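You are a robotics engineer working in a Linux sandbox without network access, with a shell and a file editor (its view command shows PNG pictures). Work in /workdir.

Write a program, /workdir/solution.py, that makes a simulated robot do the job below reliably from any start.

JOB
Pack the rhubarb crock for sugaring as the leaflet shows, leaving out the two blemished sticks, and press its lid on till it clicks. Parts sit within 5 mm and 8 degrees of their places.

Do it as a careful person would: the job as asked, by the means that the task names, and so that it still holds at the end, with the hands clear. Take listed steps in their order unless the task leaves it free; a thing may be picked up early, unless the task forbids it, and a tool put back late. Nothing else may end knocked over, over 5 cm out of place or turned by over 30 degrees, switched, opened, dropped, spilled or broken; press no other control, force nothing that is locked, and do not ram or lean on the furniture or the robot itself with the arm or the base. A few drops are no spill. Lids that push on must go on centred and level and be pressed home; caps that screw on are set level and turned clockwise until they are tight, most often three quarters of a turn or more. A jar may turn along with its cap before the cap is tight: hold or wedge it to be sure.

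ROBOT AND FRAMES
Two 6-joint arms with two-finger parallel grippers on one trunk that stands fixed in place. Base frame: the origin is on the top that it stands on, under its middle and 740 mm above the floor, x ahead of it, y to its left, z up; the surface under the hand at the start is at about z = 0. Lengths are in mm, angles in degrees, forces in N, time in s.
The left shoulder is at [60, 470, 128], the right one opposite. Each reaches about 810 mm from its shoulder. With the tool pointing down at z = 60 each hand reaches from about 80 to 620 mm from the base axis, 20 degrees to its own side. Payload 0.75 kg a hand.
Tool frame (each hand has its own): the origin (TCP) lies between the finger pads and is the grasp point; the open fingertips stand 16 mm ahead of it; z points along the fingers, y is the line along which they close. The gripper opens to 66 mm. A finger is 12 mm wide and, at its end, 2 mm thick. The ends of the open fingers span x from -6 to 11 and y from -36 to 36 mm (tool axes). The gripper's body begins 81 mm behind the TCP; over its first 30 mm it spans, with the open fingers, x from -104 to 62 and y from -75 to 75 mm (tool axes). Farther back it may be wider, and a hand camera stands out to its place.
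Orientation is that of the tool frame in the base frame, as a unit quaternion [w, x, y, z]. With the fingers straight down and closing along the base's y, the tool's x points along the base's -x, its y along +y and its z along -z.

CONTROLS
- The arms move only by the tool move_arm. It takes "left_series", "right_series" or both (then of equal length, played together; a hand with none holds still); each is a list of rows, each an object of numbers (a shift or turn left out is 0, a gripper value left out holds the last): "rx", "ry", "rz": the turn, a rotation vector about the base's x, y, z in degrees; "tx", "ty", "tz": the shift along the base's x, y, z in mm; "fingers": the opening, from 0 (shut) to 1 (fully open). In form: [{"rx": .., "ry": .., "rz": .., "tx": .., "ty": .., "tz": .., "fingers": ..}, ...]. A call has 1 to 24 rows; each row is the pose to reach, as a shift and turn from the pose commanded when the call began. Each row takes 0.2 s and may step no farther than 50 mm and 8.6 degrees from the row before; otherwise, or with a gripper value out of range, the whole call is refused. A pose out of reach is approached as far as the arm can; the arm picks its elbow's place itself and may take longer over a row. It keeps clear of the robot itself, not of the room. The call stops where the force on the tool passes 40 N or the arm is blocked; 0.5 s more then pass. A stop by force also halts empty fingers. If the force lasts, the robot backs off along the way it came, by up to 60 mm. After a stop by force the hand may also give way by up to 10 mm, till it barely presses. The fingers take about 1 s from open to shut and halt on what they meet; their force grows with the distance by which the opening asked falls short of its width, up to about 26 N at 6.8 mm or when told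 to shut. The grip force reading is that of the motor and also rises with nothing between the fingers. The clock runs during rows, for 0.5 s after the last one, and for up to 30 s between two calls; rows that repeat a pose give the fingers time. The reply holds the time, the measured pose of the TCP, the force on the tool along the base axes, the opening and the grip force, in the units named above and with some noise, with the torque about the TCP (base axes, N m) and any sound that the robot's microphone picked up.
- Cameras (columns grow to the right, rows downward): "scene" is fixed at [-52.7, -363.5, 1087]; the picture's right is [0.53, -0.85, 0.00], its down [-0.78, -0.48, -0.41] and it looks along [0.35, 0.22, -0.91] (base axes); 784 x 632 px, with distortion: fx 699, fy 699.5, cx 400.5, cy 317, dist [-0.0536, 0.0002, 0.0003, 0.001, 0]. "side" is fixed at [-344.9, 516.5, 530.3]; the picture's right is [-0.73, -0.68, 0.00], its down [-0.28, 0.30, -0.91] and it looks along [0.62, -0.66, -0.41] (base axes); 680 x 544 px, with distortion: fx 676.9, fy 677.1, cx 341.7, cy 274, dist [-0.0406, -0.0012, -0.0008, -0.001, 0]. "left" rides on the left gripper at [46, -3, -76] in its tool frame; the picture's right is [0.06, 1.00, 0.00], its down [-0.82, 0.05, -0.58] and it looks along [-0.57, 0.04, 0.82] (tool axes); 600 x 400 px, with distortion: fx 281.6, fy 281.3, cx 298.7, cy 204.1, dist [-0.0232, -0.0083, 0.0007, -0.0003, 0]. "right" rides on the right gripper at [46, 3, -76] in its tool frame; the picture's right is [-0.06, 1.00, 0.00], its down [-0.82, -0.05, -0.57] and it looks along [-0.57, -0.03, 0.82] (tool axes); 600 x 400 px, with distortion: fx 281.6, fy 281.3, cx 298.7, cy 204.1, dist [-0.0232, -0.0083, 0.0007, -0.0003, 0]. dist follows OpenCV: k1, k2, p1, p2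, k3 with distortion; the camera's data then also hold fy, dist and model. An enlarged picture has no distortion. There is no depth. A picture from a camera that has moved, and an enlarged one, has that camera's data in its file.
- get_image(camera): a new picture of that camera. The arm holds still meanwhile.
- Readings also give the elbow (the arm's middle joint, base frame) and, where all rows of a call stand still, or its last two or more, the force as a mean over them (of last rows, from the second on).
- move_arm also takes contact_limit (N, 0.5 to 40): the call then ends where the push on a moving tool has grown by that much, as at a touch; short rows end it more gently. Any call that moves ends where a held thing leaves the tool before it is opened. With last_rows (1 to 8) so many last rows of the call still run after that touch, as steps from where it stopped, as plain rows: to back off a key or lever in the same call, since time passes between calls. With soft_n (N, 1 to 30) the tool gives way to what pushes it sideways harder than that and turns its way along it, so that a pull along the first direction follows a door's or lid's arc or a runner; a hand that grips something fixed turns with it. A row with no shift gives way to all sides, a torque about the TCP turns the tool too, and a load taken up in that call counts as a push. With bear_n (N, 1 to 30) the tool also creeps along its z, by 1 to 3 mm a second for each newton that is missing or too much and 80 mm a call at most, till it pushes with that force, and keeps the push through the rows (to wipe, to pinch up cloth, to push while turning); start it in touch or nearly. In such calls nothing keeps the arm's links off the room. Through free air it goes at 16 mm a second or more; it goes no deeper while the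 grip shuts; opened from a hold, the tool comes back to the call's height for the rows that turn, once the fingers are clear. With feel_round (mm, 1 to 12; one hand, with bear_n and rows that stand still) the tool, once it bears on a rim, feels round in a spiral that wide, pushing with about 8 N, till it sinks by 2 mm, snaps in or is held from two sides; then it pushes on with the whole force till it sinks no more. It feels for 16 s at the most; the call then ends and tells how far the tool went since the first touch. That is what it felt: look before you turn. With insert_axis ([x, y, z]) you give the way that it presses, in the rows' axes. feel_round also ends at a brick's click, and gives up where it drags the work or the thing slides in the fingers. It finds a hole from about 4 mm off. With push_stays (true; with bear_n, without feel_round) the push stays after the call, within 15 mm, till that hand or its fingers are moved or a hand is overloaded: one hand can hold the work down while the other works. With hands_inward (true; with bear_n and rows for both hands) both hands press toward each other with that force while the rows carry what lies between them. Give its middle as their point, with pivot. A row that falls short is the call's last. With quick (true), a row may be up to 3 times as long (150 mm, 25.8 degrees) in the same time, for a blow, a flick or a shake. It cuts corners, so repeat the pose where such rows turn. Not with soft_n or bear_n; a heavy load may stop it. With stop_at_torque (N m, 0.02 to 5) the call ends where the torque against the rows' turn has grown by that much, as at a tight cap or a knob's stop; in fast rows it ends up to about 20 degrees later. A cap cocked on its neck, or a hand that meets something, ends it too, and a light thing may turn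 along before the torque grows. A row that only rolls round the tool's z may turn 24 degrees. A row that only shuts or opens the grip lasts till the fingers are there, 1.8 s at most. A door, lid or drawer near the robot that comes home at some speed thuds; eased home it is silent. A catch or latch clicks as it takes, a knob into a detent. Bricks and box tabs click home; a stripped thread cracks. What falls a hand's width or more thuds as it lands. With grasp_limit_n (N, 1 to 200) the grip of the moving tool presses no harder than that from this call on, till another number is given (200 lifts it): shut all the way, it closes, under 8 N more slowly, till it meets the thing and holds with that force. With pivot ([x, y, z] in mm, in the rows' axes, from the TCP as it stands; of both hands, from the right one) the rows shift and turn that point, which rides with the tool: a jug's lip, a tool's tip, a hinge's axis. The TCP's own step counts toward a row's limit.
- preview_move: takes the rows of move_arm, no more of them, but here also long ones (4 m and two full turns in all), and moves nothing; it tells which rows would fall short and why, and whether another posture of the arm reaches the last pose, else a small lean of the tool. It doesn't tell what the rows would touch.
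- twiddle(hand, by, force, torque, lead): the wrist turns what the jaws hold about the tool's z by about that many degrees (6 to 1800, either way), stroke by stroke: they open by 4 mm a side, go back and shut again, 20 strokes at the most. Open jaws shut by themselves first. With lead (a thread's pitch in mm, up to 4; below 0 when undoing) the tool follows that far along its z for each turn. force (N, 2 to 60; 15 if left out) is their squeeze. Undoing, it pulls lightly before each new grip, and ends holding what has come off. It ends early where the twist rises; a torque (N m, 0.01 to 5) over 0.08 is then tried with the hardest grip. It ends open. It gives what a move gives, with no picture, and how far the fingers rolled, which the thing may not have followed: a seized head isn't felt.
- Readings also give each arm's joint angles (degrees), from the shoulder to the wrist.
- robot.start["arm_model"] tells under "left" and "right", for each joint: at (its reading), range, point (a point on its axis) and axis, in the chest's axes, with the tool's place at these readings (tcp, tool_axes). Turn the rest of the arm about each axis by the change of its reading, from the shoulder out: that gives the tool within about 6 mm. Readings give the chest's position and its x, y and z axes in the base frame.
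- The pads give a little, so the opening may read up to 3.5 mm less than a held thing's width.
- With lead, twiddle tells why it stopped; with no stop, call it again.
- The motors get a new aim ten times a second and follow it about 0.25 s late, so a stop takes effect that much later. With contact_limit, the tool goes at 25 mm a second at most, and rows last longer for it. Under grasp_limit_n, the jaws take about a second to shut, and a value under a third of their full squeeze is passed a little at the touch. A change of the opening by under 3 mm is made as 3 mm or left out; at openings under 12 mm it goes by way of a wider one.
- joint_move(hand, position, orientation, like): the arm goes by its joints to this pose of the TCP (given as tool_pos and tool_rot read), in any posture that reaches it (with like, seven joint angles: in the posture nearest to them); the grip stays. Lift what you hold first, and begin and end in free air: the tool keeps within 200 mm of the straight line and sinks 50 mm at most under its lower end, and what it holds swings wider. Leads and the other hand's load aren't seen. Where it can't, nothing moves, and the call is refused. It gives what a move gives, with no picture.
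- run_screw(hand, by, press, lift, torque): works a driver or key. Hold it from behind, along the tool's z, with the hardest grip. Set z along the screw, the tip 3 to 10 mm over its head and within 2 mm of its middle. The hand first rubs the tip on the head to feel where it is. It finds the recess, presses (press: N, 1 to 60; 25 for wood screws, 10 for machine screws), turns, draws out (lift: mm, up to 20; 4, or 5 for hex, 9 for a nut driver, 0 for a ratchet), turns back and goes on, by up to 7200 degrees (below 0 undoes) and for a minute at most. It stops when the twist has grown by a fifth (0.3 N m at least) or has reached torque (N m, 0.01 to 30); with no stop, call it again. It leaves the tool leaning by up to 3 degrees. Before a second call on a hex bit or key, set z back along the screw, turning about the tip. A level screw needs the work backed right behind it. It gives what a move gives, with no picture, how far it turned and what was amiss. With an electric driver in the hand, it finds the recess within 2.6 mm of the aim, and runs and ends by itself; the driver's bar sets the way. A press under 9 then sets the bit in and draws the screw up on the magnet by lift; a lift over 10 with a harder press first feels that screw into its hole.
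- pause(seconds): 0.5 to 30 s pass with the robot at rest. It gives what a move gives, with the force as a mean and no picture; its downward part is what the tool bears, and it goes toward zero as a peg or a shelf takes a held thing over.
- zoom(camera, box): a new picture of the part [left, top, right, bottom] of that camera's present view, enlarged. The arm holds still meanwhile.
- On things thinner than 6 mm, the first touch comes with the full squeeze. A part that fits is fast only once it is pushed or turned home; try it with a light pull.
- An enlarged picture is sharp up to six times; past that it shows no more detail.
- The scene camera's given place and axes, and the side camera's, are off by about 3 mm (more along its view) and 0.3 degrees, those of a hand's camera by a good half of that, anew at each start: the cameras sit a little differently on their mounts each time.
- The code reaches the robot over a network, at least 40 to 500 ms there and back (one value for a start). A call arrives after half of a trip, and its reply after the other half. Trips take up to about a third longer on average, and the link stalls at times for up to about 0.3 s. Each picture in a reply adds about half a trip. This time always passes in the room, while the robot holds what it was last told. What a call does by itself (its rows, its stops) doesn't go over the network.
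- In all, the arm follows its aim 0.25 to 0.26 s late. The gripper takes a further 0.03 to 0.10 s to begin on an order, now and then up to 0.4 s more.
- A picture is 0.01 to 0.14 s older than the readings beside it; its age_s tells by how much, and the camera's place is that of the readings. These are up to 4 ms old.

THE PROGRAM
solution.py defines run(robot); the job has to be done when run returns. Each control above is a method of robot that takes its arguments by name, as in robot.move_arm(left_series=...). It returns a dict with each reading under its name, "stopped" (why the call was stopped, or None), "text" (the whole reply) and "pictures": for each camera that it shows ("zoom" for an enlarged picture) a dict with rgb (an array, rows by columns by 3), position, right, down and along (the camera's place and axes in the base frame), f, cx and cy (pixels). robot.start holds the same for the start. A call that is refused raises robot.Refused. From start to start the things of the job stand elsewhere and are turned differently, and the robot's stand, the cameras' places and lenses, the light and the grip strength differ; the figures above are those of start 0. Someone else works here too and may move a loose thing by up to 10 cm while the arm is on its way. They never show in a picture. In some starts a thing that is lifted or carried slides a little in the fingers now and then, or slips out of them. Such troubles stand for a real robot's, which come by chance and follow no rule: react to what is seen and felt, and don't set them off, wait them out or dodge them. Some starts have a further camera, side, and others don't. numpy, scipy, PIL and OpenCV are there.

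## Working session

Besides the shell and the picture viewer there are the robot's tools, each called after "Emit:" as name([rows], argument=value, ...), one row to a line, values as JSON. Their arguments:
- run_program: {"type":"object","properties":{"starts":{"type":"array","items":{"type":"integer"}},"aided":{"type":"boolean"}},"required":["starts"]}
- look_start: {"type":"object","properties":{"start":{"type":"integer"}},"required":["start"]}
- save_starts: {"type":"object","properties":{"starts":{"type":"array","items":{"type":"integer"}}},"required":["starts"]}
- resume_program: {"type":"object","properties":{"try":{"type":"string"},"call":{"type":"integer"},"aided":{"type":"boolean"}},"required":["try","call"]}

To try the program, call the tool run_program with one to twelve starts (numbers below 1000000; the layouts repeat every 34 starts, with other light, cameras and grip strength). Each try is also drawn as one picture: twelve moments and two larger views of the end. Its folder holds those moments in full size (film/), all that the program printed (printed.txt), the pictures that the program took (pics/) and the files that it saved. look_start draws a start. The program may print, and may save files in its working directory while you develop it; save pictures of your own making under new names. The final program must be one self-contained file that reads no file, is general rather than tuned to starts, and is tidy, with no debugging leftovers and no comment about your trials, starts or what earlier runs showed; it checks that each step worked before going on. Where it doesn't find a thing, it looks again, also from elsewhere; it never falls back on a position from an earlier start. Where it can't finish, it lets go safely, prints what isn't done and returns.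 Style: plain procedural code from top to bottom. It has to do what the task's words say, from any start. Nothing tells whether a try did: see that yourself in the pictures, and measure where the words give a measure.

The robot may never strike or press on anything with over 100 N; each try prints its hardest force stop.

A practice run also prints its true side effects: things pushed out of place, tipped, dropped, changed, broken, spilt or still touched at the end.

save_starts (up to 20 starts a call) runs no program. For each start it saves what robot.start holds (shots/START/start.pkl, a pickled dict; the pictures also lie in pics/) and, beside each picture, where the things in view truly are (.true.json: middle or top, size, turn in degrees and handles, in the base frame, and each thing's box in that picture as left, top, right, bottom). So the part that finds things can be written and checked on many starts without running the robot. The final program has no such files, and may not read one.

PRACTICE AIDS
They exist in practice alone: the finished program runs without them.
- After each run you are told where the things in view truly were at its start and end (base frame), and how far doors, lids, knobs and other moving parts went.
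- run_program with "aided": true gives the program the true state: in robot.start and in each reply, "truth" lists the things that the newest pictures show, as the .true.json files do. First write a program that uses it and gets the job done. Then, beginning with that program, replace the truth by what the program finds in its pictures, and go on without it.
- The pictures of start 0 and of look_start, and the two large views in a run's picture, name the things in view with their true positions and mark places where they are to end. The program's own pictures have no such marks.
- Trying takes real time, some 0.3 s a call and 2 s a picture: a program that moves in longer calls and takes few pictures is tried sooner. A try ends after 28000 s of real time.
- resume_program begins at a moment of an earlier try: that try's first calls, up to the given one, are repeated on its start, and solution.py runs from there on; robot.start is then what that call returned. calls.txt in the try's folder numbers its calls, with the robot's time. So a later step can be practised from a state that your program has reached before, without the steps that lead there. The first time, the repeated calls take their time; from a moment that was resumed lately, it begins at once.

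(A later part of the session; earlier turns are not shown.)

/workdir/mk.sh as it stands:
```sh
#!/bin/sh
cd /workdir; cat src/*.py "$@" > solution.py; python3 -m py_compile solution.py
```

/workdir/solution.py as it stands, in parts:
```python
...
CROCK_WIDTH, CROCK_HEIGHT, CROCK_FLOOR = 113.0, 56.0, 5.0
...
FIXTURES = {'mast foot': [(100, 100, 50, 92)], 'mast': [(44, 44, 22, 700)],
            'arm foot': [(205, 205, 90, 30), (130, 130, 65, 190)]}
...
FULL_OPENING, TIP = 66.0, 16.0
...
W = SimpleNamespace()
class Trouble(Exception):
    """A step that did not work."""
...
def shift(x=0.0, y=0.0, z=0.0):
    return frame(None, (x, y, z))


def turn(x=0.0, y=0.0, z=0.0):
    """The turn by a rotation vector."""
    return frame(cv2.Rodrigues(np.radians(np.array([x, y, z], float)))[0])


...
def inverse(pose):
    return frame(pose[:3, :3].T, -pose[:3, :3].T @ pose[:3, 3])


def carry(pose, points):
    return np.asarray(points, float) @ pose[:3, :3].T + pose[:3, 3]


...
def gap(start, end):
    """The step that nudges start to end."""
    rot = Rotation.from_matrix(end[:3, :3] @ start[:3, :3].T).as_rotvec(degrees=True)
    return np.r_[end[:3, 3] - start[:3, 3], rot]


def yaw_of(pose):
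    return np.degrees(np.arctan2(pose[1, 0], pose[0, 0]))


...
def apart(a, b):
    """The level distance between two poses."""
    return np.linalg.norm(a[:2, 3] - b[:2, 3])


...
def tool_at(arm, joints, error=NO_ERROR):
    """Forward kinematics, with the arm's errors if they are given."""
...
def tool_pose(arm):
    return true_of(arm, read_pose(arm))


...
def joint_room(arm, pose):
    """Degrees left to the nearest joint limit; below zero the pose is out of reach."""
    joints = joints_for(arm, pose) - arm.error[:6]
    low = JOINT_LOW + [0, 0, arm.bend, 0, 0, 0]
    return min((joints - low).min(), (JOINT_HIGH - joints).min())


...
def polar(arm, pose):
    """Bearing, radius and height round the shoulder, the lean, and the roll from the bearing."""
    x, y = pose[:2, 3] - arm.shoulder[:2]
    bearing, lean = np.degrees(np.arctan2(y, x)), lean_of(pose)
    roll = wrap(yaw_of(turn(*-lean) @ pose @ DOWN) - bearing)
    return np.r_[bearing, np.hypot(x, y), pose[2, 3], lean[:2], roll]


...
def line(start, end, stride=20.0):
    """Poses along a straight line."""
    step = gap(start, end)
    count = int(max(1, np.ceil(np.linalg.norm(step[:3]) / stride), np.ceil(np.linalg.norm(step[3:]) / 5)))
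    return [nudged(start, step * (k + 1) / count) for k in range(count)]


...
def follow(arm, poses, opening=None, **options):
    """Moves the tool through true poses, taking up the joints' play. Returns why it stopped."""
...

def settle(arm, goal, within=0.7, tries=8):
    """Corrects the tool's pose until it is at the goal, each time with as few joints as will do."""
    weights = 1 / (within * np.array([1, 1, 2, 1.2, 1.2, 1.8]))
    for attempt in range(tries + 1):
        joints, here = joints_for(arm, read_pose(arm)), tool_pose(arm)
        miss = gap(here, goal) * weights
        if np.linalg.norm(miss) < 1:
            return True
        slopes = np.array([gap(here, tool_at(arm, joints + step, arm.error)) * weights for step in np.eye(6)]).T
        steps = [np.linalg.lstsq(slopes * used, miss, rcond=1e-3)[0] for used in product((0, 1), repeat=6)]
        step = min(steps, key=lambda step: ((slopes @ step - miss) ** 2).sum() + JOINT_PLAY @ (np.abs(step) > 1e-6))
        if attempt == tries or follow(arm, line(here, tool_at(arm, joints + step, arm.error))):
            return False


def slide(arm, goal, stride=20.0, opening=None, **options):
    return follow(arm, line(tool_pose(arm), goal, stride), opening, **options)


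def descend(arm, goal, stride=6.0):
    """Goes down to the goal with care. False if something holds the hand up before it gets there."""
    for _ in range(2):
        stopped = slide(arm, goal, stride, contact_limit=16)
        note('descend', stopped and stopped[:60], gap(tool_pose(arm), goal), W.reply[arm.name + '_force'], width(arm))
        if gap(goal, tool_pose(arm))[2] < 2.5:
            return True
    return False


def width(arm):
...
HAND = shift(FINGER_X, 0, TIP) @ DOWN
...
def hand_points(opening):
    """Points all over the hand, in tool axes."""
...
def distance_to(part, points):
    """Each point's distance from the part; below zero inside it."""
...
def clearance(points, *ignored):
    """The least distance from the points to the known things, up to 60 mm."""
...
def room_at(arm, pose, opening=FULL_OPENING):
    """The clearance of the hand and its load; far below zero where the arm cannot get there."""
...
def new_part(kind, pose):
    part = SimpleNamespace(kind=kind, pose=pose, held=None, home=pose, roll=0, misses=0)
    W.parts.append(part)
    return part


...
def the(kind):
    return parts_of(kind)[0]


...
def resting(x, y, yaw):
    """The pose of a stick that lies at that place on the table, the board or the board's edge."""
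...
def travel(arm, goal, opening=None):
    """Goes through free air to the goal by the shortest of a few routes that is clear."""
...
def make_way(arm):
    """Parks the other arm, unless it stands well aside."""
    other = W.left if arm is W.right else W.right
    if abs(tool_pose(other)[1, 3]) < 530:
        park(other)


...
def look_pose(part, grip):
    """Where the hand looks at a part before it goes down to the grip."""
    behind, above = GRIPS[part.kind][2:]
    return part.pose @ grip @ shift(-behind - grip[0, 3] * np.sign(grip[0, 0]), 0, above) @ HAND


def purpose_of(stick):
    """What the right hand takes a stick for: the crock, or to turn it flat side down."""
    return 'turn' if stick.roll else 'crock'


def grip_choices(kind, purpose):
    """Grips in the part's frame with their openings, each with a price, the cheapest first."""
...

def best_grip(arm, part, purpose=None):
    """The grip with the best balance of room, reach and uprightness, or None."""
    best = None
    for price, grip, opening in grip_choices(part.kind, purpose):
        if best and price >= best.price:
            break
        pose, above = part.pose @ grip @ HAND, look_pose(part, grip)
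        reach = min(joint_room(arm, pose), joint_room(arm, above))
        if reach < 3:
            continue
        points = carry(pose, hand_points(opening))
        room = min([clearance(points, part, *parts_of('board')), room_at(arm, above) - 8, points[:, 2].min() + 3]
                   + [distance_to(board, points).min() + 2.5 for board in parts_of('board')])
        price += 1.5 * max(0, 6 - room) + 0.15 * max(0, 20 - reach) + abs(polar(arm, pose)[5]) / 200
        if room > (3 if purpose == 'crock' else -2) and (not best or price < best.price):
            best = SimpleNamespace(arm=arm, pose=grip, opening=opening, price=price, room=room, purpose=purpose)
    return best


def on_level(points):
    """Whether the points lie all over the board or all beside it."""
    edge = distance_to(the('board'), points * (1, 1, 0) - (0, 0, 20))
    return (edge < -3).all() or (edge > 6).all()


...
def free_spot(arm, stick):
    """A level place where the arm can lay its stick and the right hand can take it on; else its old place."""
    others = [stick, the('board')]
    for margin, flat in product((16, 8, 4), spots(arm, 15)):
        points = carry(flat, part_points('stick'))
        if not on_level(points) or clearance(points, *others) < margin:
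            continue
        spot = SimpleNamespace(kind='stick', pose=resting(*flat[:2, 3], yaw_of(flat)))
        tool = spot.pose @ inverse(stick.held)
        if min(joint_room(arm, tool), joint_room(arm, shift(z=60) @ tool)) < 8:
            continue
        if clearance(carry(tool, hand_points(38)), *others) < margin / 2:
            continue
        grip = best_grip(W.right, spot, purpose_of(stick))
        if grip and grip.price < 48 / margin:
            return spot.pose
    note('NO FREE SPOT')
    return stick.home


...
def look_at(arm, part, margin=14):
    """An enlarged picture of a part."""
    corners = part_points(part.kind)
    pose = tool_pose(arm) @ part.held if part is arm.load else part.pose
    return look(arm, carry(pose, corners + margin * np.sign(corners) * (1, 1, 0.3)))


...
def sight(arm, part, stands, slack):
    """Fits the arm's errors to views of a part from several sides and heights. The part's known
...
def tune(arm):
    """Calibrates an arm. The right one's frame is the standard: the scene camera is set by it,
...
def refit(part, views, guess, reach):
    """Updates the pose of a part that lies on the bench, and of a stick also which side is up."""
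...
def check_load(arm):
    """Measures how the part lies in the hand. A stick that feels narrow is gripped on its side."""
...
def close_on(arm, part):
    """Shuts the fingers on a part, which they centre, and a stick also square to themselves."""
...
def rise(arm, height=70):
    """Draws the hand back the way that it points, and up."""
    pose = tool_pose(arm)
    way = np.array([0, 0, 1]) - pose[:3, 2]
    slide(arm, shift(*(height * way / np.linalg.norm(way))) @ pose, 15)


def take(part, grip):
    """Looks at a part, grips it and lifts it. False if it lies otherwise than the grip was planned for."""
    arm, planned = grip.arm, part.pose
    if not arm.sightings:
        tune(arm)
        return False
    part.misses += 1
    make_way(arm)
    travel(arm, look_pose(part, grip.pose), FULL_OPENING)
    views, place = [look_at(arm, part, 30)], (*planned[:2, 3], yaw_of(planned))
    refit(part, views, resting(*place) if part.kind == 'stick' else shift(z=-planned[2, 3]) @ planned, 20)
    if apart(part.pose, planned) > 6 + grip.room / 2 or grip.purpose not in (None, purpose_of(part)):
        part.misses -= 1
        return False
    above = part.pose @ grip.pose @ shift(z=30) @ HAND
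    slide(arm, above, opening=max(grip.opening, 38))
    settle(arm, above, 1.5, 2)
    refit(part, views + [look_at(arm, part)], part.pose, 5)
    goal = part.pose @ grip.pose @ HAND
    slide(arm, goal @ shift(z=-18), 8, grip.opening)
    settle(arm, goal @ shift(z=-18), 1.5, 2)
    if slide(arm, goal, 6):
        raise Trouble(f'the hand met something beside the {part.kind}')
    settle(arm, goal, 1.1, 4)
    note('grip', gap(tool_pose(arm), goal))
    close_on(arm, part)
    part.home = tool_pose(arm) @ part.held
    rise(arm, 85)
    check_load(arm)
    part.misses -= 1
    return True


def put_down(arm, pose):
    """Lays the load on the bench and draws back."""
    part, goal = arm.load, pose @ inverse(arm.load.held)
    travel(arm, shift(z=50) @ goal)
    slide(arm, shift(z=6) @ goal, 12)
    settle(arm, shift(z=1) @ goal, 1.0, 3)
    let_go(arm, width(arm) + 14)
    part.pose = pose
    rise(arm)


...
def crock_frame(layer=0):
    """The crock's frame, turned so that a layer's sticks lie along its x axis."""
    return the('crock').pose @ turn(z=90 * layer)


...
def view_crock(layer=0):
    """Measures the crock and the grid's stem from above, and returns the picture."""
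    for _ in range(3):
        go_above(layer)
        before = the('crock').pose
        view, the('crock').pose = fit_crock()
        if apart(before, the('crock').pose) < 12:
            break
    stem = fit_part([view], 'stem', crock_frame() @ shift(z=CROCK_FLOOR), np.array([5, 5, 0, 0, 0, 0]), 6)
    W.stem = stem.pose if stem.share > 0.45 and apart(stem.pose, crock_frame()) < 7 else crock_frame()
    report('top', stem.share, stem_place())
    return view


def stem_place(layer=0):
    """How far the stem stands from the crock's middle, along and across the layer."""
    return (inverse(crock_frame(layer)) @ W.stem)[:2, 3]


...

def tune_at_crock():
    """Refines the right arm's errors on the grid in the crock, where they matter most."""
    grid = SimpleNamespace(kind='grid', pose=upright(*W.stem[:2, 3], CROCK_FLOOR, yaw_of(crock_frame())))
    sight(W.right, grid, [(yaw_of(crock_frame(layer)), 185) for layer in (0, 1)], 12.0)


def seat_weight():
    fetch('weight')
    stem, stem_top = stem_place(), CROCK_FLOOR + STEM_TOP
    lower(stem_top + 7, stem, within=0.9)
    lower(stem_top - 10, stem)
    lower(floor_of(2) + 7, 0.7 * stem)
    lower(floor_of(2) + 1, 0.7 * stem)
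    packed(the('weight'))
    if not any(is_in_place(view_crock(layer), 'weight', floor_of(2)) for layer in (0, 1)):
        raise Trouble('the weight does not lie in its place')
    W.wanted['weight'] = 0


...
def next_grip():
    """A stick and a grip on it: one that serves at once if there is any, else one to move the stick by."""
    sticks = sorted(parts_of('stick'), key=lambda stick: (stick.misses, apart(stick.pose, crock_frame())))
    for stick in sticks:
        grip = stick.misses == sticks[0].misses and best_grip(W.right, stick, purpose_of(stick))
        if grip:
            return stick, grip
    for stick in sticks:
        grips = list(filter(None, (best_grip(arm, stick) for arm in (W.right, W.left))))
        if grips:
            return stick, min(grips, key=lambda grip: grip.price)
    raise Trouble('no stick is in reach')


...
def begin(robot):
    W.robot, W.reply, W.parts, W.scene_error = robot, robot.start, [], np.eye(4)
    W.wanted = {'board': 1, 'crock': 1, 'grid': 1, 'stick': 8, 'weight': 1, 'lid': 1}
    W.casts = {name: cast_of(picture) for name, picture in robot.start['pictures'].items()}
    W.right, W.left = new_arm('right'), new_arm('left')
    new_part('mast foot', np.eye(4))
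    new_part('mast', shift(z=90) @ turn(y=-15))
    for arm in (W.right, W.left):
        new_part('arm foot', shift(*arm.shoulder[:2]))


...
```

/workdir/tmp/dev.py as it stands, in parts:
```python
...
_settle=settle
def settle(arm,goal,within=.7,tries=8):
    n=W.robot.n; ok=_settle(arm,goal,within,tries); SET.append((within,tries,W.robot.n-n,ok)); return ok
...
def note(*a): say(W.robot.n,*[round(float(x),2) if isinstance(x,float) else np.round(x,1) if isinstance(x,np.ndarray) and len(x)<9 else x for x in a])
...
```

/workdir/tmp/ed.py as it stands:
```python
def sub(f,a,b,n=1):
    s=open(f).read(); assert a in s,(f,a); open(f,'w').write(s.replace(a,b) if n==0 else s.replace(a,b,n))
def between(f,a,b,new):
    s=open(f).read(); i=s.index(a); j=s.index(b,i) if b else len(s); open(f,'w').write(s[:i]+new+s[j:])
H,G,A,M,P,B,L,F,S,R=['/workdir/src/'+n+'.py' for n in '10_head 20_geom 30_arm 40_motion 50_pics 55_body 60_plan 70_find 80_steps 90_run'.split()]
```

```bash
cd /workdir/tmp && python3 - <<'EOF'
exec(open('/workdir/tmp/ed.py').read())
sub(B,"roll=0, misses=0)","roll=0, failed=[])")
between(L,'def best_grip(','def on_level(','''def rate_grip(arm, part, grip, opening):
    """The room round a grip, and a price for want of room and reach."""
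    pose, above = part.pose @ grip @ HAND, look_pose(part, grip)
    reach = min(joint_room(arm, pose), joint_room(arm, above))
    if reach < 3:
        return -100.0, np.inf
    points = carry(pose, hand_points(opening))
    room = min(clearance(points, part, the('board')), distance_to(the('board'), points).min() + 2.5,
               points[:, 2].min() + 3, room_at(arm, above) - 8)
    body = min(distance_to(other, points).min() for other in W.parts if other.kind in FIXTURES)
    failures = sum(arm is other.arm and np.abs(gap(grip, other.pose)).max() < 10 for other in part.failed)
    return room, (1.5 * max(0, 6 - room) + max(0, 14 - body) + 0.15 * max(0, 20 - reach)
                  + abs(polar(arm, pose)[5]) / 200 + 6 * failures)


def best_grip(arm, part, purpose=None):
    """The grip with the best balance of room, reach and uprightness, or None."""
    best = None
    for price, grip, opening in grip_choices(part.kind, purpose):
        if best and price >= best.price:
            break
        room, extra = rate_grip(arm, part, grip, opening)
        if room > (3 if purpose == 'crock' else -2) and (not best or price + extra < best.price):
            best = SimpleNamespace(arm=arm, pose=grip, opening=opening, price=price + extra, room=room, purpose=purpose)
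    return best


''')
sub(L,"spot = SimpleNamespace(kind='stick', pose=resting(*flat[:2, 3], yaw_of(flat)))","spot = SimpleNamespace(kind='stick', pose=resting(*flat[:2, 3], yaw_of(flat)), failed=[])")
between(S,'def take(','def put_down(','''def take(part, grip):
    """Looks at a part, grips it and lifts it. False if it lies otherwise than the grip was planned for."""
    arm, planned = grip.arm, part.pose
    if not arm.sightings:
        tune(arm)
        return False
    part.failed.append(grip)
    make_way(arm)
    travel(arm, look_pose(part, grip.pose), FULL_OPENING)
    views, place = [look_at(arm, part, 30)], (*planned[:2, 3], yaw_of(planned))
    refit(part, views, resting(*place) if part.kind == 'stick' else shift(z=-planned[2, 3]) @ planned, 20)
    cramped = apart(part.pose, planned) > 5 and rate_grip(arm, part, grip.pose, grip.opening)[0] < min(grip.room, 6) - 4
    if cramped or grip.purpose not in (None, purpose_of(part)):
        return False
    above = part.pose @ grip.pose @ shift(z=30) @ HAND
    slide(arm, above, opening=max(grip.opening, 38))
    settle(arm, above, 1.5, 2)
    refit(part, views + [look_at(arm, part)], part.pose, 5)
    goal = part.pose @ grip.pose @ HAND
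    slide(arm, goal @ shift(z=-18), 8, grip.opening)
    settle(arm, goal @ shift(z=-18), 1.5, 2)
    if not descend(arm, goal) or presses(arm):
        short = gap(goal, tool_pose(arm))[2]
        if short > 8:
            raise Trouble(f'the hand did not get down to the {part.kind}')
        goal = shift(z=short + 1.5) @ goal
        slide(arm, goal)
    settle(arm, goal, 1.1, 4)
    note('grip', gap(tool_pose(arm), goal), W.reply[arm.name + '_force'])
    close_on(arm, part)
    part.home = tool_pose(arm) @ part.held
    rise(arm, 85)
    check_load(arm)
    part.failed = []
    return True


''')
sub(M,'''def settle(arm, goal, within=0.7, tries=8):
    """Corrects the tool's pose until it is at the goal, each time with as few joints as will do."""''','''def presses(arm):
    """Whether the hand bears down on something, by more than the joints' friction can feign."""
    return W.reply[arm.name + '_force'][2] > 11


def settle(arm, goal, within, tries=8):
    """Corrects the tool's pose until it is at the goal, each time with as few joints as will do."""''')
sub(M,"if attempt == tries or follow(arm, line(here, tool_at(arm, joints + step, arm.error))):","if attempt == tries or follow(arm, line(here, tool_at(arm, joints + step, arm.error))) or presses(arm):")
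sub(M,'''        if gap(goal, tool_pose(arm))[2] < 2.5:
            return True
    return False''','''        if gap(goal, tool_pose(arm))[2] < 2.5:
            return True
        if presses(arm):
            break
    return False''')
sub(S,"key=lambda stick: (stick.misses, apart(stick.pose, crock_frame())))","key=lambda stick: (len(stick.failed), apart(stick.pose, crock_frame())))")
sub(S,"stick.misses == sticks[0].misses and","len(stick.failed) == len(sticks[0].failed) and")
sub(S,'''    W.stem = stem.pose if stem.share > 0.45 and apart(stem.pose, crock_frame()) < 7 else crock_frame()
''','''    if stem.share > 0.6 and apart(stem.pose, crock_frame()) < 7:
        W.stem = inverse(crock_frame()) @ stem.pose
''')
sub(S,"return (inverse(crock_frame(layer)) @ W.stem)[:2, 3]","return (turn(z=-90 * layer) @ W.stem)[:2, 3]")
between(S,'def tune_at_crock(','def seat_weight(','''def tune_at_crock():
    """Refines the right arm's errors on the grid in the crock, where they matter most."""
    grid = SimpleNamespace(kind='grid', pose=crock_frame() @ shift(z=CROCK_FLOOR))
    if sight(W.right, grid, [(yaw_of(crock_frame(layer)), 185) for layer in (0, 1)], 12.0):
        view_crock()
        W.stem = inverse(crock_frame()) @ grid.pose


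''')
sub(R,"W.robot, W.reply, W.parts, W.scene_error = robot, robot.start, [], np.eye(4)","W.robot, W.reply, W.parts, W.scene_error, W.stem = robot, robot.start, [], np.eye(4), np.eye(4)")
sub('/workdir/tmp/dev.py',"def settle(arm,goal,within=.7,tries=8)","def settle(arm,goal,within,tries=8)")
EOF
cd /workdir && ./mk.sh tmp/dev.py && python3 -m pyflakes solution.py | head; grep -h "descend" runs/013*/dev.txt | grep -v "descend None" | head; grep -h "in place" runs/013*/dev.txt | grep -v grid; grep -h "hover" runs/013*/dev.txt | grep -v TRUE | awk '{printf "%s/%.1f ", $3, $5-$4}'; grep -h "TRUE hover" runs/013*/dev.txt | grep -o "st([-0-9]* [-0-9]* \(9\|10\)[0-9] y[-0-9]* t[0-9]*)" | tr '\n' ' '
```

```text
420 in place weight 0.97 [ 0.4  0.6  1.  -0.1 -0.5  0.4]
448 in place lid 0.89 [-0.7  0.5 -1.8  0.5  0.7 -0. ]
454 in place weight 0.98 [-0.1  0.4  1.  -0.1 -0.1  0.1]
480 in place lid 0.97 [-0.1  0.9 -1.6  0.9  0.7  0.1]
484 in place weight 0.97 [ 0.   1.   1.  -0.5 -0.7 -0.3]
509 in place lid 0.9 [-0.5  0.5 -2.7  0.7  0.7  0.2]
480 in place weight 0.98 [-0.1  0.7  1.3 -0.1 -0.1 -0.2]
509 in place lid 0.91 [-0.3  0.1 -1.1  0.8  0.5  0.3]
0.6/-0.1 0.68/0.7 0.6/0.9 0.63/0.9 0.61/1.0 0.7/1.0 0.51/1.1 0.68/0.6 0.58/0.9 0.47/0.4 0.55/-0.3 0.64/0.1 0.54/-0.1 0.48/-0.1 0.65/-0.2 0.53/-0.1 0.65/-0.7 0.43/-0.4 0.49/-1.2 0.57/-1.5 0.52/-2.0 0.48/-1.3 0.58/-0.5 0.75/-0.6 0.71/0.2 0.57/-1.2 0.57/-0.3 0.53/-0.2 0.5/0.3 0.61/-0.4 0.65/0.0 0.67/-0.1 st(0 -21 94 y0 t2) st(1 19 96 y0 t1) st(-0 -19 96 y0 t0) st(2 19 97 y0 t0) st(21 0 97 y-1 t3) st(-20 1 97 y1 t1) st(20 -2 97 y-1 t3) st(-20 -2 98 y1 t2) st(-2 -20 96 y0 t3) st(-2 19 96 y0 t2) st(-2 -16 95 y0 t2) st(-0 18 99 y0 t1) st(21 -0 98 y0 t2) st(-21 0 98 y0 t2) st(18 1 96 y0 t1) st(-18 -0 96 y0 t3) st(-0 -21 95 y1 t1) st(1 22 96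 y2 t2) st(-0 -19 96 y-1 t1) st(-1 17 97 y0 t1) st(21 -0 97 y2 t0) st(-20 -1 95 y-2 t4) st(18 2 95 y2 t1) st(-17 -2 95 y1 t1) st(-0 -22 96 y0 t3) st(-2 20 95 y0 t2) st(-0 -19 94 y1 t1) st(-0 16 92 y-1 t1) st(18 -3 96 y1 t2) st(-22 -2 90 y1 t0) st(16 0 92 y1 t1) st(-20 -0 92 y1 t1) 
python3.13: No module named pyflakes
```

Emit:
run_program(starts=[171,174,181,182,187,197,198,200,202,223], aided=true)

```text
start 171: the program ran to its end; ended at 774 s after 495 calls; force stops 0; side effects: none; picture: runs/014_start171/film.png
truly, at the start (base frame, mm): glass crock middle [296.0, -185.0, 28.0], turned 87.0 degrees; drain grid middle [103.0, -171.0, 35.0], turned -14.0 degrees; sound rhubarb stick middle [163.0, -34.0, 13.0], turned 92.0 degrees; sound rhubarb stick middle [124.0, 155.0, 9.0], turned -61.0 degrees; sound rhubarb stick middle [348.0, 98.0, 17.0], turned -177.0 degrees; sound rhubarb stick middle [266.0, -24.0, 17.0], turned -80.0 degrees; sound rhubarb stick middle [306.0, 233.0, 9.0], turned 157.0 degrees; sound rhubarb stick middle [433.0, 213.0, 13.0], turned 10.0 degrees; sound rhubarb stick middle [471.0, 97.0, 13.0], turned 9.0 degrees; sound rhubarb stick middle [454.0, -19.0, 9.0], turned 92.0 degrees; crock weight middle [282.0, -346.0, 11.0], turned 147.0 degrees; crock lid middle [342.0, -529.0, 29.0], turned 12.0 degrees; blemished rhubarb stick middle [363.0, -4.0, 17.0], turned -1.0 degrees; rhubarb board middle [300.0, 50.0, 4.0], turned -90.0 degrees; blemished rhubarb stick middle [237.0, 104.0, 17.0], turned -2.0 degrees; rhubarb crock leaflet middle [584.0, -165.0, 133.0], turned -90.0 degrees
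truly, at the end (base frame, mm): glass crock middle [296.0, -185.0, 28.0], turned 87.0 degrees; drain grid middle [295.0, -185.0, 40.0], turned -93.0 degrees; sound rhubarb stick middle [297.0, -144.0, 20.0], turned -2.0 degrees; sound rhubarb stick middle [255.0, -185.0, 38.0], turned -93.0 degrees; sound rhubarb stick middle [295.0, -166.0, 20.0], turned -2.0 degrees; sound rhubarb stick middle [293.0, -226.0, 20.0], turned 177.0 degrees; sound rhubarb stick middle [278.0, -186.0, 38.0], turned -92.0 degrees; sound rhubarb stick middle [314.0, -186.0, 38.0], turned -94.0 degrees; sound rhubarb stick middle [337.0, -187.0, 38.0], turned -93.0 degrees; sound rhubarb stick middle [294.0, -203.0, 20.0], turned -1.0 degrees; crock weight middle [295.0, -186.0, 58.0], turned 177.0 degrees; crock lid middle [296.0, -185.0, 77.0], turned 87.0 degrees; glass jar lid middle [261.0, 380.0, 8.0], turned -90.0 degrees; glass jar lid middle [337.0, 380.0, 8.0], turned -90.0 degrees; jar closing leaflet middle [583.0, 565.0, 133.0], turned -90.0 degrees; glass jar lid middle [185.0, 380.0, 8.0], turned -90.0 degrees
The crock is packed and its lid has clicked.

start 174: the program ran to its end; ended at 809 s after 489 calls; force stops 0; side effects: none; picture: runs/014_start174/film.png
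truly, at the start (base frame, mm): glass crock middle [281.0, -167.0, 28.0], turned -91.0 degrees; drain grid middle [134.0, -214.0, 35.0], turned 112.0 degrees; sound rhubarb stick middle [142.0, 236.0, 13.0], turned -154.0 degrees; sound rhubarb stick middle [397.0, 249.0, 17.0], turned 50.0 degrees; sound rhubarb stick middle [205.0, 66.0, 17.0], turned -70.0 degrees; sound rhubarb stick middle [259.0, 204.0, 17.0], turned -18.0 degrees; sound rhubarb stick middle [104.0, 6.0, 9.0], turned 104.0 degrees; sound rhubarb stick middle [268.0, 285.0, 9.0], turned 172.0 degrees; sound rhubarb stick middle [398.0, 133.0, 17.0], turned -42.0 degrees; sound rhubarb stick middle [373.0, -54.0, 15.0], turned 170.0 degrees; crock weight middle [333.0, -328.0, 11.0], turned -6.0 degrees; crock lid middle [359.0, -513.0, 29.0], turned -31.0 degrees; blemished rhubarb stick middle [363.0, 46.0, 17.0], turned -1.0 degrees; rhubarb board middle [300.0, 100.0, 4.0], turned -90.0 degrees; blemished rhubarb stick middle [237.0, 154.0, 17.0], turned -2.0 degrees; rhubarb crock leaflet middle [571.0, -130.0, 133.0], turned -91.0 degrees
truly, at the end (base frame, mm): glass crock middle [281.0, -167.0, 28.0], turned -91.0 degrees; drain grid middle [282.0, -167.0, 40.0], turned 89.0 degrees; sound rhubarb stick middle [322.0, -167.0, 38.0], turned -91.0 degrees; sound rhubarb stick middle [240.0, -166.0, 38.0], turned 89.0 degrees; sound rhubarb stick middle [279.0, -209.0, 20.0], turned 179.0 degrees; sound rhubarb stick middle [281.0, -149.0, 20.0], turned -1.0 degrees; sound rhubarb stick middle [282.0, -125.0, 20.0], turned -1.0 degrees; sound rhubarb stick middle [264.0, -166.0, 38.0], turned 89.0 degrees; sound rhubarb stick middle [279.0, -183.0, 20.0], turned 2.0 degrees; sound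 rhubarb stick middle [300.0, -168.0, 38.0], turned 90.0 degrees; crock weight middle [282.0, -167.0, 58.0], turned -1.0 degrees; crock lid middle [281.0, -167.0, 77.0], turned -1.0 degrees; glass jar lid middle [337.0, 430.0, 8.0], turned -90.0 degrees; glass jar lid middle [261.0, 430.0, 8.0], turned -90.0 degrees; glass jar lid middle [413.0, 430.0, 8.0], turned -90.0 degrees; glass jar lid middle [185.0, 430.0, 8.0], turned -90.0 degrees
The crock is packed and its lid has clicked.

start 181: the program ran to its end; ended at 957 s after 609 calls; force stops 0; side effects: none; picture: runs/014_start181/film.png
truly, at the start (base frame, mm): glass crock middle [359.0, -49.0, 28.0], turned -89.0 degrees; drain grid middle [426.0, -423.0, 35.0], turned 104.0 degrees; sound rhubarb stick middle [478.0, 371.0, 9.0], turned 162.0 degrees; sound rhubarb stick middle [109.0, 131.0, 9.0], turned -75.0 degrees; sound rhubarb stick middle [224.0, -95.0, 9.0], turned -168.0 degrees; sound rhubarb stick middle [218.0, -7.0, 9.0], turned 175.0 degrees; sound rhubarb stick middle [244.0, 122.0, 17.0], turned 118.0 degrees; sound rhubarb stick middle [395.0, 20.0, 9.0], turned 180.0 degrees; sound rhubarb stick middle [159.0, 260.0, 9.0], turned 179.0 degrees; sound rhubarb stick middle [418.0, -157.0, 9.0], turned -152.0 degrees; crock weight middle [465.0, -262.0, 11.0], turned -171.0 degrees; crock lid middle [197.0, -292.0, 29.0], turned -21.0 degrees; blemished rhubarb stick middle [413.0, 146.0, 17.0], turned -1.0 degrees; rhubarb board middle [350.0, 200.0, 4.0], turned -90.0 degrees; blemished rhubarb stick middle [287.0, 254.0, 17.0], turned -2.0 degrees; rhubarb crock leaflet middle [627.0, 36.0, 133.0], turned -91.0 degrees
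truly, at the end (base frame, mm): glass crock middle [359.0, -49.0, 28.0], turned -89.0 degrees; drain grid middle [360.0, -48.0, 40.0], turned -179.0 degrees; sound rhubarb stick middle [342.0, -50.0, 38.0], turned -89.0 degrees; sound rhubarb stick middle [359.0, -30.0, 20.0], turned 179.0 degrees; sound rhubarb stick middle [360.0, -7.0, 20.0], turned -179.0 degrees; sound rhubarb stick middle [360.0, -66.0, 20.0], turned 179.0 degrees; sound rhubarb stick middle [317.0, -50.0, 38.0], turned -89.0 degrees; sound rhubarb stick middle [401.0, -47.0, 38.0], turned 91.0 degrees; sound rhubarb stick middle [376.0, -48.0, 38.0], turned -90.0 degrees; sound rhubarb stick middle [359.0, -90.0, 20.0], turned -179.0 degrees; crock weight middle [360.0, -48.0, 58.0], turned -179.0 degrees; crock lid middle [359.0, -49.0, 77.0], turned 1.0 degrees; glass jar lid middle [311.0, 530.0, 8.0], turned -90.0 degrees; glass jar lid middle [235.0, 530.0, 8.0], turned -90.0 degrees; glass jar lid middle [387.0, 530.0, 8.0], turned -90.0 degrees; screw band middle [320.0, 450.0, 10.0], turned -90.0 degrees
The crock is packed and its lid has clicked.

start 182: the program ran to its end; ended at 855 s after 479 calls; force stops 0; side effects: none; picture: runs/014_start182/film.png
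truly, at the start (base frame, mm): glass crock middle [198.0, -310.0, 28.0], turned 51.0 degrees; drain grid middle [399.0, -529.0, 35.0], turned 97.0 degrees; sound rhubarb stick middle [268.0, 137.0, 17.0], turned 165.0 degrees; sound rhubarb stick middle [124.0, 197.0, 9.0], turned -140.0 degrees; sound rhubarb stick middle [191.0, -62.0, 15.0], turned -6.0 degrees; sound rhubarb stick middle [320.0, -269.0, 9.0], turned 104.0 degrees; sound rhubarb stick middle [392.0, 111.0, 17.0], turned 2.0 degrees; sound rhubarb stick middle [493.0, 23.0, 9.0], turned 81.0 degrees; sound rhubarb stick middle [415.0, 163.0, 12.0], turned 4.0 degrees; sound rhubarb stick middle [464.0, -169.0, 14.0], turned -36.0 degrees; crock weight middle [425.0, -390.0, 11.0], turned 29.0 degrees; crock lid middle [242.0, -555.0, 29.0], turned 95.0 degrees; blemished rhubarb stick middle [267.0, 54.0, 17.0], turned -1.0 degrees; rhubarb board middle [332.0, 2.0, 4.0], turned -89.0 degrees; blemished rhubarb stick middle [396.0, -51.0, 17.0], turned 1.0 degrees; screw band middle [320.0, 250.0, 10.0], turned -90.0 degrees
truly, at the end (base frame, mm): glass crock middle [198.0, -313.0, 28.0], turned 53.0 degrees; drain grid middle [198.0, -316.0, 40.0], turned 144.0 degrees; sound rhubarb stick middle [230.0, -340.0, 38.0], turned 53.0 degrees; sound rhubarb stick middle [213.0, -327.0, 38.0], turned -128.0 degrees; sound rhubarb stick middle [222.0, -281.0, 20.0], turned -36.0 degrees; sound rhubarb stick middle [173.0, -346.0, 20.0], turned -37.0 degrees; sound rhubarb stick middle [164.0, -289.0, 38.0], turned -126.0 degrees; sound rhubarb stick middle [206.0, -300.0, 20.0], turned -35.0 degrees; sound rhubarb stick middle [183.0, -305.0, 38.0], turned 56.0 degrees; sound rhubarb stick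 middle [186.0, -330.0, 20.0], turned 143.0 degrees; crock weight middle [198.0, -317.0, 58.0], turned 53.0 degrees; crock lid middle [198.0, -313.0, 77.0], turned 144.0 degrees; filled jam jar middle [250.0, 660.0, 37.0], turned -82.0 degrees; filled jam jar middle [360.0, 660.0, 37.0], turned -69.0 degrees; filled jam jar middle [265.0, 760.0, 37.0], turned -104.0 degrees; glass jar lid middle [311.0, 330.0, 8.0], turned -90.0 degrees
The crock is packed and its lid has clicked.

start 187: the program ran to its end; ended at 782 s after 525 calls; force stops 0; side effects: none; picture: runs/014_start187/film.png
truly, at the start (base frame, mm): glass crock middle [314.0, -159.0, 28.0], turned 176.0 degrees; drain grid middle [133.0, -226.0, 35.0], turned -85.0 degrees; sound rhubarb stick middle [234.0, 251.0, 16.0], turned 112.0 degrees; sound rhubarb stick middle [196.0, 91.0, 16.0], turned 176.0 degrees; sound rhubarb stick middle [269.0, 48.0, 17.0], turned -1.0 degrees; sound rhubarb stick middle [171.0, -28.0, 9.0], turned 84.0 degrees; sound rhubarb stick middle [455.0, -157.0, 9.0], turned -151.0 degrees; sound rhubarb stick middle [378.0, 123.0, 17.0], turned 138.0 degrees; sound rhubarb stick middle [392.0, 284.0, 9.0], turned -179.0 degrees; sound rhubarb stick middle [347.0, -57.0, 14.0], turned -163.0 degrees; crock weight middle [387.0, -330.0, 11.0], turned -61.0 degrees; crock lid middle [296.0, -512.0, 29.0], turned 179.0 degrees; blemished rhubarb stick middle [395.0, 52.0, 17.0], turned 1.0 degrees; rhubarb board middle [331.0, 104.0, 4.0], turned -88.0 degrees; blemished rhubarb stick middle [266.0, 156.0, 17.0], turned -1.0 degrees; rhubarb crock leaflet middle [634.0, -115.0, 133.0], turned -90.0 degrees
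truly, at the end (base frame, mm): glass crock middle [314.0, -159.0, 28.0], turned 175.0 degrees; drain grid middle [314.0, -159.0, 40.0], turned -95.0 degrees; sound rhubarb stick middle [272.0, -157.0, 38.0], turned 86.0 degrees; sound rhubarb stick middle [312.0, -177.0, 20.0], turned 173.0 degrees; sound rhubarb stick middle [319.0, -117.0, 20.0], turned 175.0 degrees; sound rhubarb stick middle [297.0, -157.0, 38.0], turned -95.0 degrees; sound rhubarb stick middle [310.0, -200.0, 20.0], turned 175.0 degrees; sound rhubarb stick middle [356.0, -162.0, 38.0], turned 85.0 degrees; sound rhubarb stick middle [333.0, -160.0, 38.0], turned -96.0 degrees; sound rhubarb stick middle [313.0, -141.0, 20.0], turned 173.0 degrees; crock weight middle [314.0, -159.0, 58.0], turned -5.0 degrees; crock lid middle [314.0, -159.0, 77.0], turned -95.0 degrees; glass jar lid middle [311.0, 430.0, 8.0], turned -90.0 degrees; glass jar lid middle [235.0, 430.0, 8.0], turned -90.0 degrees; glass jar lid middle [387.0, 430.0, 8.0], turned -90.0 degrees; screw band middle [320.0, 350.0, 10.0], turned -90.0 degrees
The crock is packed and its lid has clicked.

start 197: the program ran to its end; ended at 666 s after 454 calls; force stops 0; side effects: none; picture: runs/014_start197/film.png
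truly, at the start (base frame, mm): glass crock middle [199.0, -238.0, 28.0], turned 95.0 degrees; drain grid middle [296.0, -404.0, 35.0], turned 11.0 degrees; sound rhubarb stick middle [287.0, 108.0, 17.0], turned 3.0 degrees; sound rhubarb stick middle [287.0, 0.0, 17.0], turned 4.0 degrees; sound rhubarb stick middle [307.0, -108.0, 17.0], turned -127.0 degrees; sound rhubarb stick middle [202.0, -123.0, 15.0], turned 168.0 degrees; sound rhubarb stick middle [446.0, 89.0, 17.0], turned 126.0 degrees; sound rhubarb stick middle [309.0, 176.0, 9.0], turned -167.0 degrees; sound rhubarb stick middle [572.0, 49.0, 9.0], turned -1.0 degrees; sound rhubarb stick middle [446.0, -282.0, 9.0], turned -148.0 degrees; crock weight middle [465.0, -429.0, 11.0], turned -6.0 degrees; crock lid middle [390.0, -585.0, 29.0], turned 120.0 degrees; jar closing leaflet middle [634.0, 515.0, 133.0], turned -90.0 degrees; glass jar lid middle [387.0, 330.0, 8.0], turned -90.0 degrees; glass jar lid middle [463.0, 330.0, 8.0], turned -90.0 degrees; filled jam jar middle [360.0, 660.0, 37.0], turned -69.0 degrees
truly, at the end (base frame, mm): glass crock middle [199.0, -237.0, 28.0], turned 95.0 degrees; drain grid middle [197.0, -238.0, 40.0], turned 5.0 degrees; sound rhubarb stick middle [239.0, -234.0, 38.0], turned -85.0 degrees; sound rhubarb stick middle [197.0, -220.0, 20.0], turned 7.0 degrees; sound rhubarb stick middle [195.0, -197.0, 20.0], turned -175.0 degrees; sound rhubarb stick middle [200.0, -279.0, 20.0], turned -174.0 degrees; sound rhubarb stick middle [157.0, -243.0, 38.0], turned 95.0 degrees; sound rhubarb stick middle [179.0, -241.0, 38.0], turned -86.0 degrees; sound rhubarb stick middle [215.0, -238.0, 38.0], turned -86.0 degrees; sound rhubarb stick middle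 [200.0, -256.0, 20.0], turned -176.0 degrees; crock weight middle [198.0, -238.0, 58.0], turned 5.0 degrees; crock lid middle [199.0, -237.0, 77.0], turned -175.0 degrees; filled jam jar middle [360.0, 660.0, 37.0], turned -69.0 degrees; filled jam jar middle [250.0, 660.0, 37.0], turned -82.0 degrees; filled jam jar middle [265.0, 760.0, 37.0], turned -104.0 degrees; glass jar lid middle [311.0, 330.0, 8.0], turned -90.0 degrees
The crock is packed and its lid has clicked.

start 198: the program ran to its end; ended at 668 s after 479 calls; force stops 0; side effects: none; picture: runs/014_start198/film.png
truly, at the start (base frame, mm): glass crock middle [288.0, -193.0, 28.0], turned -92.0 degrees; drain grid middle [182.0, -348.0, 35.0], turned -33.0 degrees; sound rhubarb stick middle [104.0, 147.0, 14.0], turned -152.0 degrees; sound rhubarb stick middle [150.0, -206.0, 9.0], turned -166.0 degrees; sound rhubarb stick middle [224.0, 32.0, 17.0], turned 119.0 degrees; sound rhubarb stick middle [371.0, -35.0, 17.0], turned 177.0 degrees; sound rhubarb stick middle [261.0, -123.0, 11.0], turned 5.0 degrees; sound rhubarb stick middle [125.0, 13.0, 14.0], turned -6.0 degrees; sound rhubarb stick middle [392.0, -175.0, 9.0], turned 79.0 degrees; sound rhubarb stick middle [350.0, 216.0, 17.0], turned -152.0 degrees; crock weight middle [359.0, -343.0, 11.0], turned -108.0 degrees; crock lid middle [341.0, -558.0, 29.0], turned 110.0 degrees; blemished rhubarb stick middle [348.0, 19.0, 17.0], turned 9.0 degrees; rhubarb board middle [277.0, 61.0, 4.0], turned -80.0 degrees; blemished rhubarb stick middle [206.0, 104.0, 17.0], turned 7.0 degrees; rhubarb crock leaflet middle [553.0, -182.0, 133.0], turned -88.0 degrees
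truly, at the end (base frame, mm): glass crock middle [288.0, -194.0, 28.0], turned -91.0 degrees; drain grid middle [288.0, -192.0, 40.0], turned -1.0 degrees; sound rhubarb stick middle [246.0, -193.0, 38.0], turned -91.0 degrees; sound rhubarb stick middle [287.0, -154.0, 20.0], turned -180.0 degrees; sound rhubarb stick middle [284.0, -176.0, 20.0], turned -1.0 degrees; sound rhubarb stick middle [287.0, -211.0, 20.0], turned 178.0 degrees; sound rhubarb stick middle [270.0, -193.0, 38.0], turned -92.0 degrees; sound rhubarb stick middle [328.0, -194.0, 38.0], turned -91.0 degrees; sound rhubarb stick middle [287.0, -236.0, 20.0], turned 179.0 degrees; sound rhubarb stick middle [306.0, -196.0, 38.0], turned 90.0 degrees; crock weight middle [288.0, -192.0, 58.0], turned -91.0 degrees; crock lid middle [288.0, -194.0, 77.0], turned 179.0 degrees; crank cap middle [195.0, -855.0, 9.0], turned -90.0 degrees; glass jar lid middle [185.0, 380.0, 8.0], turned -90.0 degrees; jam thermometer middle [215.0, -935.0, 41.0], turned -90.0 degrees
The crock is packed and its lid has clicked.

start 200: the program ran to its end; ended at 754 s after 478 calls; force stops 0; side effects: none; picture: runs/014_start200/film.png
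truly, at the start (base frame, mm): glass crock middle [173.0, -265.0, 28.0], turned -175.0 degrees; drain grid middle [242.0, -435.0, 35.0], turned -112.0 degrees; sound rhubarb stick middle [142.0, 155.0, 9.0], turned 95.0 degrees; sound rhubarb stick middle [475.0, 212.0, 9.0], turned -165.0 degrees; sound rhubarb stick middle [329.0, -202.0, 9.0], turned 27.0 degrees; sound rhubarb stick middle [270.0, -87.0, 17.0], turned -165.0 degrees; sound rhubarb stick middle [432.0, 19.0, 17.0], turned -155.0 degrees; sound rhubarb stick middle [436.0, 71.0, 17.0], turned 8.0 degrees; sound rhubarb stick middle [116.0, -67.0, 9.0], turned -51.0 degrees; sound rhubarb stick middle [375.0, -315.0, 9.0], turned 167.0 degrees; crock weight middle [474.0, -420.0, 11.0], turned -91.0 degrees; crock lid middle [270.0, -602.0, 29.0], turned -51.0 degrees; blemished rhubarb stick middle [311.0, 61.0, 17.0], turned 3.0 degrees; rhubarb board middle [378.0, 12.0, 4.0], turned -85.0 degrees; blemished rhubarb stick middle [446.0, -36.0, 17.0], turned 4.0 degrees; screw band middle [320.0, 250.0, 10.0], turned -90.0 degrees
truly, at the end (base frame, mm): glass crock middle [173.0, -265.0, 28.0], turned -175.0 degrees; drain grid middle [174.0, -266.0, 40.0], turned -85.0 degrees; sound rhubarb stick middle [132.0, -269.0, 38.0], turned 95.0 degrees; sound rhubarb stick middle [156.0, -268.0, 38.0], turned -86.0 degrees; sound rhubarb stick middle [176.0, -307.0, 20.0], turned 5.0 degrees; sound rhubarb stick middle [170.0, -225.0, 20.0], turned -175.0 degrees; sound rhubarb stick middle [213.0, -261.0, 38.0], turned -85.0 degrees; sound rhubarb stick middle [192.0, -264.0, 38.0], turned -85.0 degrees; sound rhubarb stick middle [176.0, -283.0, 20.0], turned -174.0 degrees; sound rhubarb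 stick middle [170.0, -248.0, 20.0], turned -177.0 degrees; crock weight middle [174.0, -266.0, 58.0], turned -85.0 degrees; crock lid middle [173.0, -265.0, 77.0], turned 5.0 degrees; glass jar lid middle [311.0, 330.0, 8.0], turned -90.0 degrees; glass jar lid middle [235.0, 330.0, 8.0], turned -90.0 degrees; glass jar lid middle [387.0, 330.0, 8.0], turned -90.0 degrees; jar closing leaflet middle [634.0, 515.0, 133.0], turned -90.0 degrees
The crock is packed and its lid has clicked.

start 202: the program ran to its end; ended at 1053 s after 568 calls; force stops 0; side effects: jj band tipped; jj band was pushed out of place; picture: runs/014_start202/film.png
truly, at the start (base frame, mm): glass crock middle [385.0, -179.0, 28.0], turned -97.0 degrees; drain grid middle [238.0, -356.0, 35.0], turned -76.0 degrees; sound rhubarb stick middle [96.0, 189.0, 9.0], turned 96.0 degrees; sound rhubarb stick middle [296.0, 90.0, 17.0], turned 0.0 degrees; sound rhubarb stick middle [182.0, -192.0, 9.0], turned -166.0 degrees; sound rhubarb stick middle [222.0, -78.0, 14.0], turned -126.0 degrees; sound rhubarb stick middle [428.0, 190.0, 17.0], turned -3.0 degrees; sound rhubarb stick middle [462.0, 146.0, 17.0], turned 0.0 degrees; sound rhubarb stick middle [436.0, 262.0, 9.0], turned 178.0 degrees; sound rhubarb stick middle [317.0, 220.0, 17.0], turned 148.0 degrees; crock weight middle [418.0, -364.0, 11.0], turned 28.0 degrees; crock lid middle [301.0, -595.0, 29.0], turned -180.0 degrees; blemished rhubarb stick middle [299.0, 144.0, 17.0], turned -6.0 degrees; blemished rhubarb stick middle [418.0, 28.0, 17.0], turned -4.0 degrees; screw band middle [320.0, 300.0, 10.0], turned -90.0 degrees; screw band middle [237.0, 300.0, 10.0], turned -90.0 degrees
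truly, at the end (base frame, mm): glass crock middle [385.0, -179.0, 28.0], turned -97.0 degrees; drain grid middle [384.0, -181.0, 40.0], turned -97.0 degrees; sound rhubarb stick middle [366.0, -180.0, 38.0], turned 85.0 degrees; sound rhubarb stick middle [383.0, -199.0, 20.0], turned 172.0 degrees; sound rhubarb stick middle [389.0, -141.0, 20.0], turned 173.0 degrees; sound rhubarb stick middle [379.0, -220.0, 20.0], turned 173.0 degrees; sound rhubarb stick middle [426.0, -185.0, 38.0], turned -97.0 degrees; sound rhubarb stick middle [387.0, -163.0, 20.0], turned 173.0 degrees; sound rhubarb stick middle [402.0, -184.0, 38.0], turned -98.0 degrees; sound rhubarb stick middle [343.0, -178.0, 38.0], turned 83.0 degrees; crock weight middle [384.0, -182.0, 58.0], turned 83.0 degrees; crock lid middle [385.0, -179.0, 77.0], turned -97.0 degrees; filled jam jar middle [250.0, 710.0, 37.0], turned -82.0 degrees; filled jam jar middle [265.0, 810.0, 37.0], turned -104.0 degrees; filled jam jar middle [360.0, 710.0, 37.0], turned -69.0 degrees; crank cap middle [245.0, -855.0, 9.0], turned -90.0 degrees
The crock is packed and its lid has clicked.

start 223: the program ran to its end; ended at 676 s after 460 calls; force stops 0; side effects: none; picture: runs/014_start223/film.png
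truly, at the start (base frame, mm): glass crock middle [351.0, -175.0, 28.0], turned -92.0 degrees; drain grid middle [278.0, -347.0, 35.0], turned -77.0 degrees; sound rhubarb stick middle [503.0, 72.0, 14.0], turned 176.0 degrees; sound rhubarb stick middle [397.0, 75.0, 17.0], turned -53.0 degrees; sound rhubarb stick middle [184.0, -152.0, 9.0], turned 91.0 degrees; sound rhubarb stick middle [73.0, -9.0, 9.0], turned -95.0 degrees; sound rhubarb stick middle [393.0, 228.0, 9.0], turned 171.0 degrees; sound rhubarb stick middle [461.0, -179.0, 9.0], turned 72.0 degrees; sound rhubarb stick middle [109.0, 178.0, 9.0], turned 161.0 degrees; sound rhubarb stick middle [413.0, -58.0, 17.0], turned -3.0 degrees; crock weight middle [452.0, -348.0, 11.0], turned 96.0 degrees; crock lid middle [352.0, -582.0, 29.0], turned 170.0 degrees; blemished rhubarb stick middle [287.0, 104.0, 17.0], turned -2.0 degrees; rhubarb board middle [350.0, 50.0, 4.0], turned -90.0 degrees; screw band middle [320.0, 300.0, 10.0], turned -90.0 degrees; screw band middle [403.0, 300.0, 10.0], turned -90.0 degrees
truly, at the end (base frame, mm): glass crock middle [351.0, -174.0, 28.0], turned -92.0 degrees; drain grid middle [351.0, -174.0, 40.0], turned -91.0 degrees; sound rhubarb stick middle [391.0, -176.0, 38.0], turned 89.0 degrees; sound rhubarb stick middle [351.0, -156.0, 20.0], turned 177.0 degrees; sound rhubarb stick middle [351.0, -191.0, 20.0], turned -1.0 degrees; sound rhubarb stick middle [309.0, -174.0, 38.0], turned -92.0 degrees; sound rhubarb stick middle [368.0, -177.0, 38.0], turned 91.0 degrees; sound rhubarb stick middle [351.0, -217.0, 20.0], turned 178.0 degrees; sound rhubarb stick middle [332.0, -175.0, 38.0], turned 87.0 degrees; sound rhubarb stick middle [352.0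, -133.0, 20.0], turned -2.0 degrees; crock weight middle [351.0, -173.0, 58.0], turned 88.0 degrees; crock lid middle [351.0, -174.0, 77.0], turned -92.0 degrees; filled jam jar middle [360.0, 710.0, 37.0], turned -69.0 degrees; filled jam jar middle [250.0, 710.0, 37.0], turned -82.0 degrees; glass jar lid middle [311.0, 380.0, 8.0], turned -90.0 degrees; glass jar lid middle [387.0, 380.0, 8.0], turned -90.0 degrees
The crock is packed and its lid has clicked.
```

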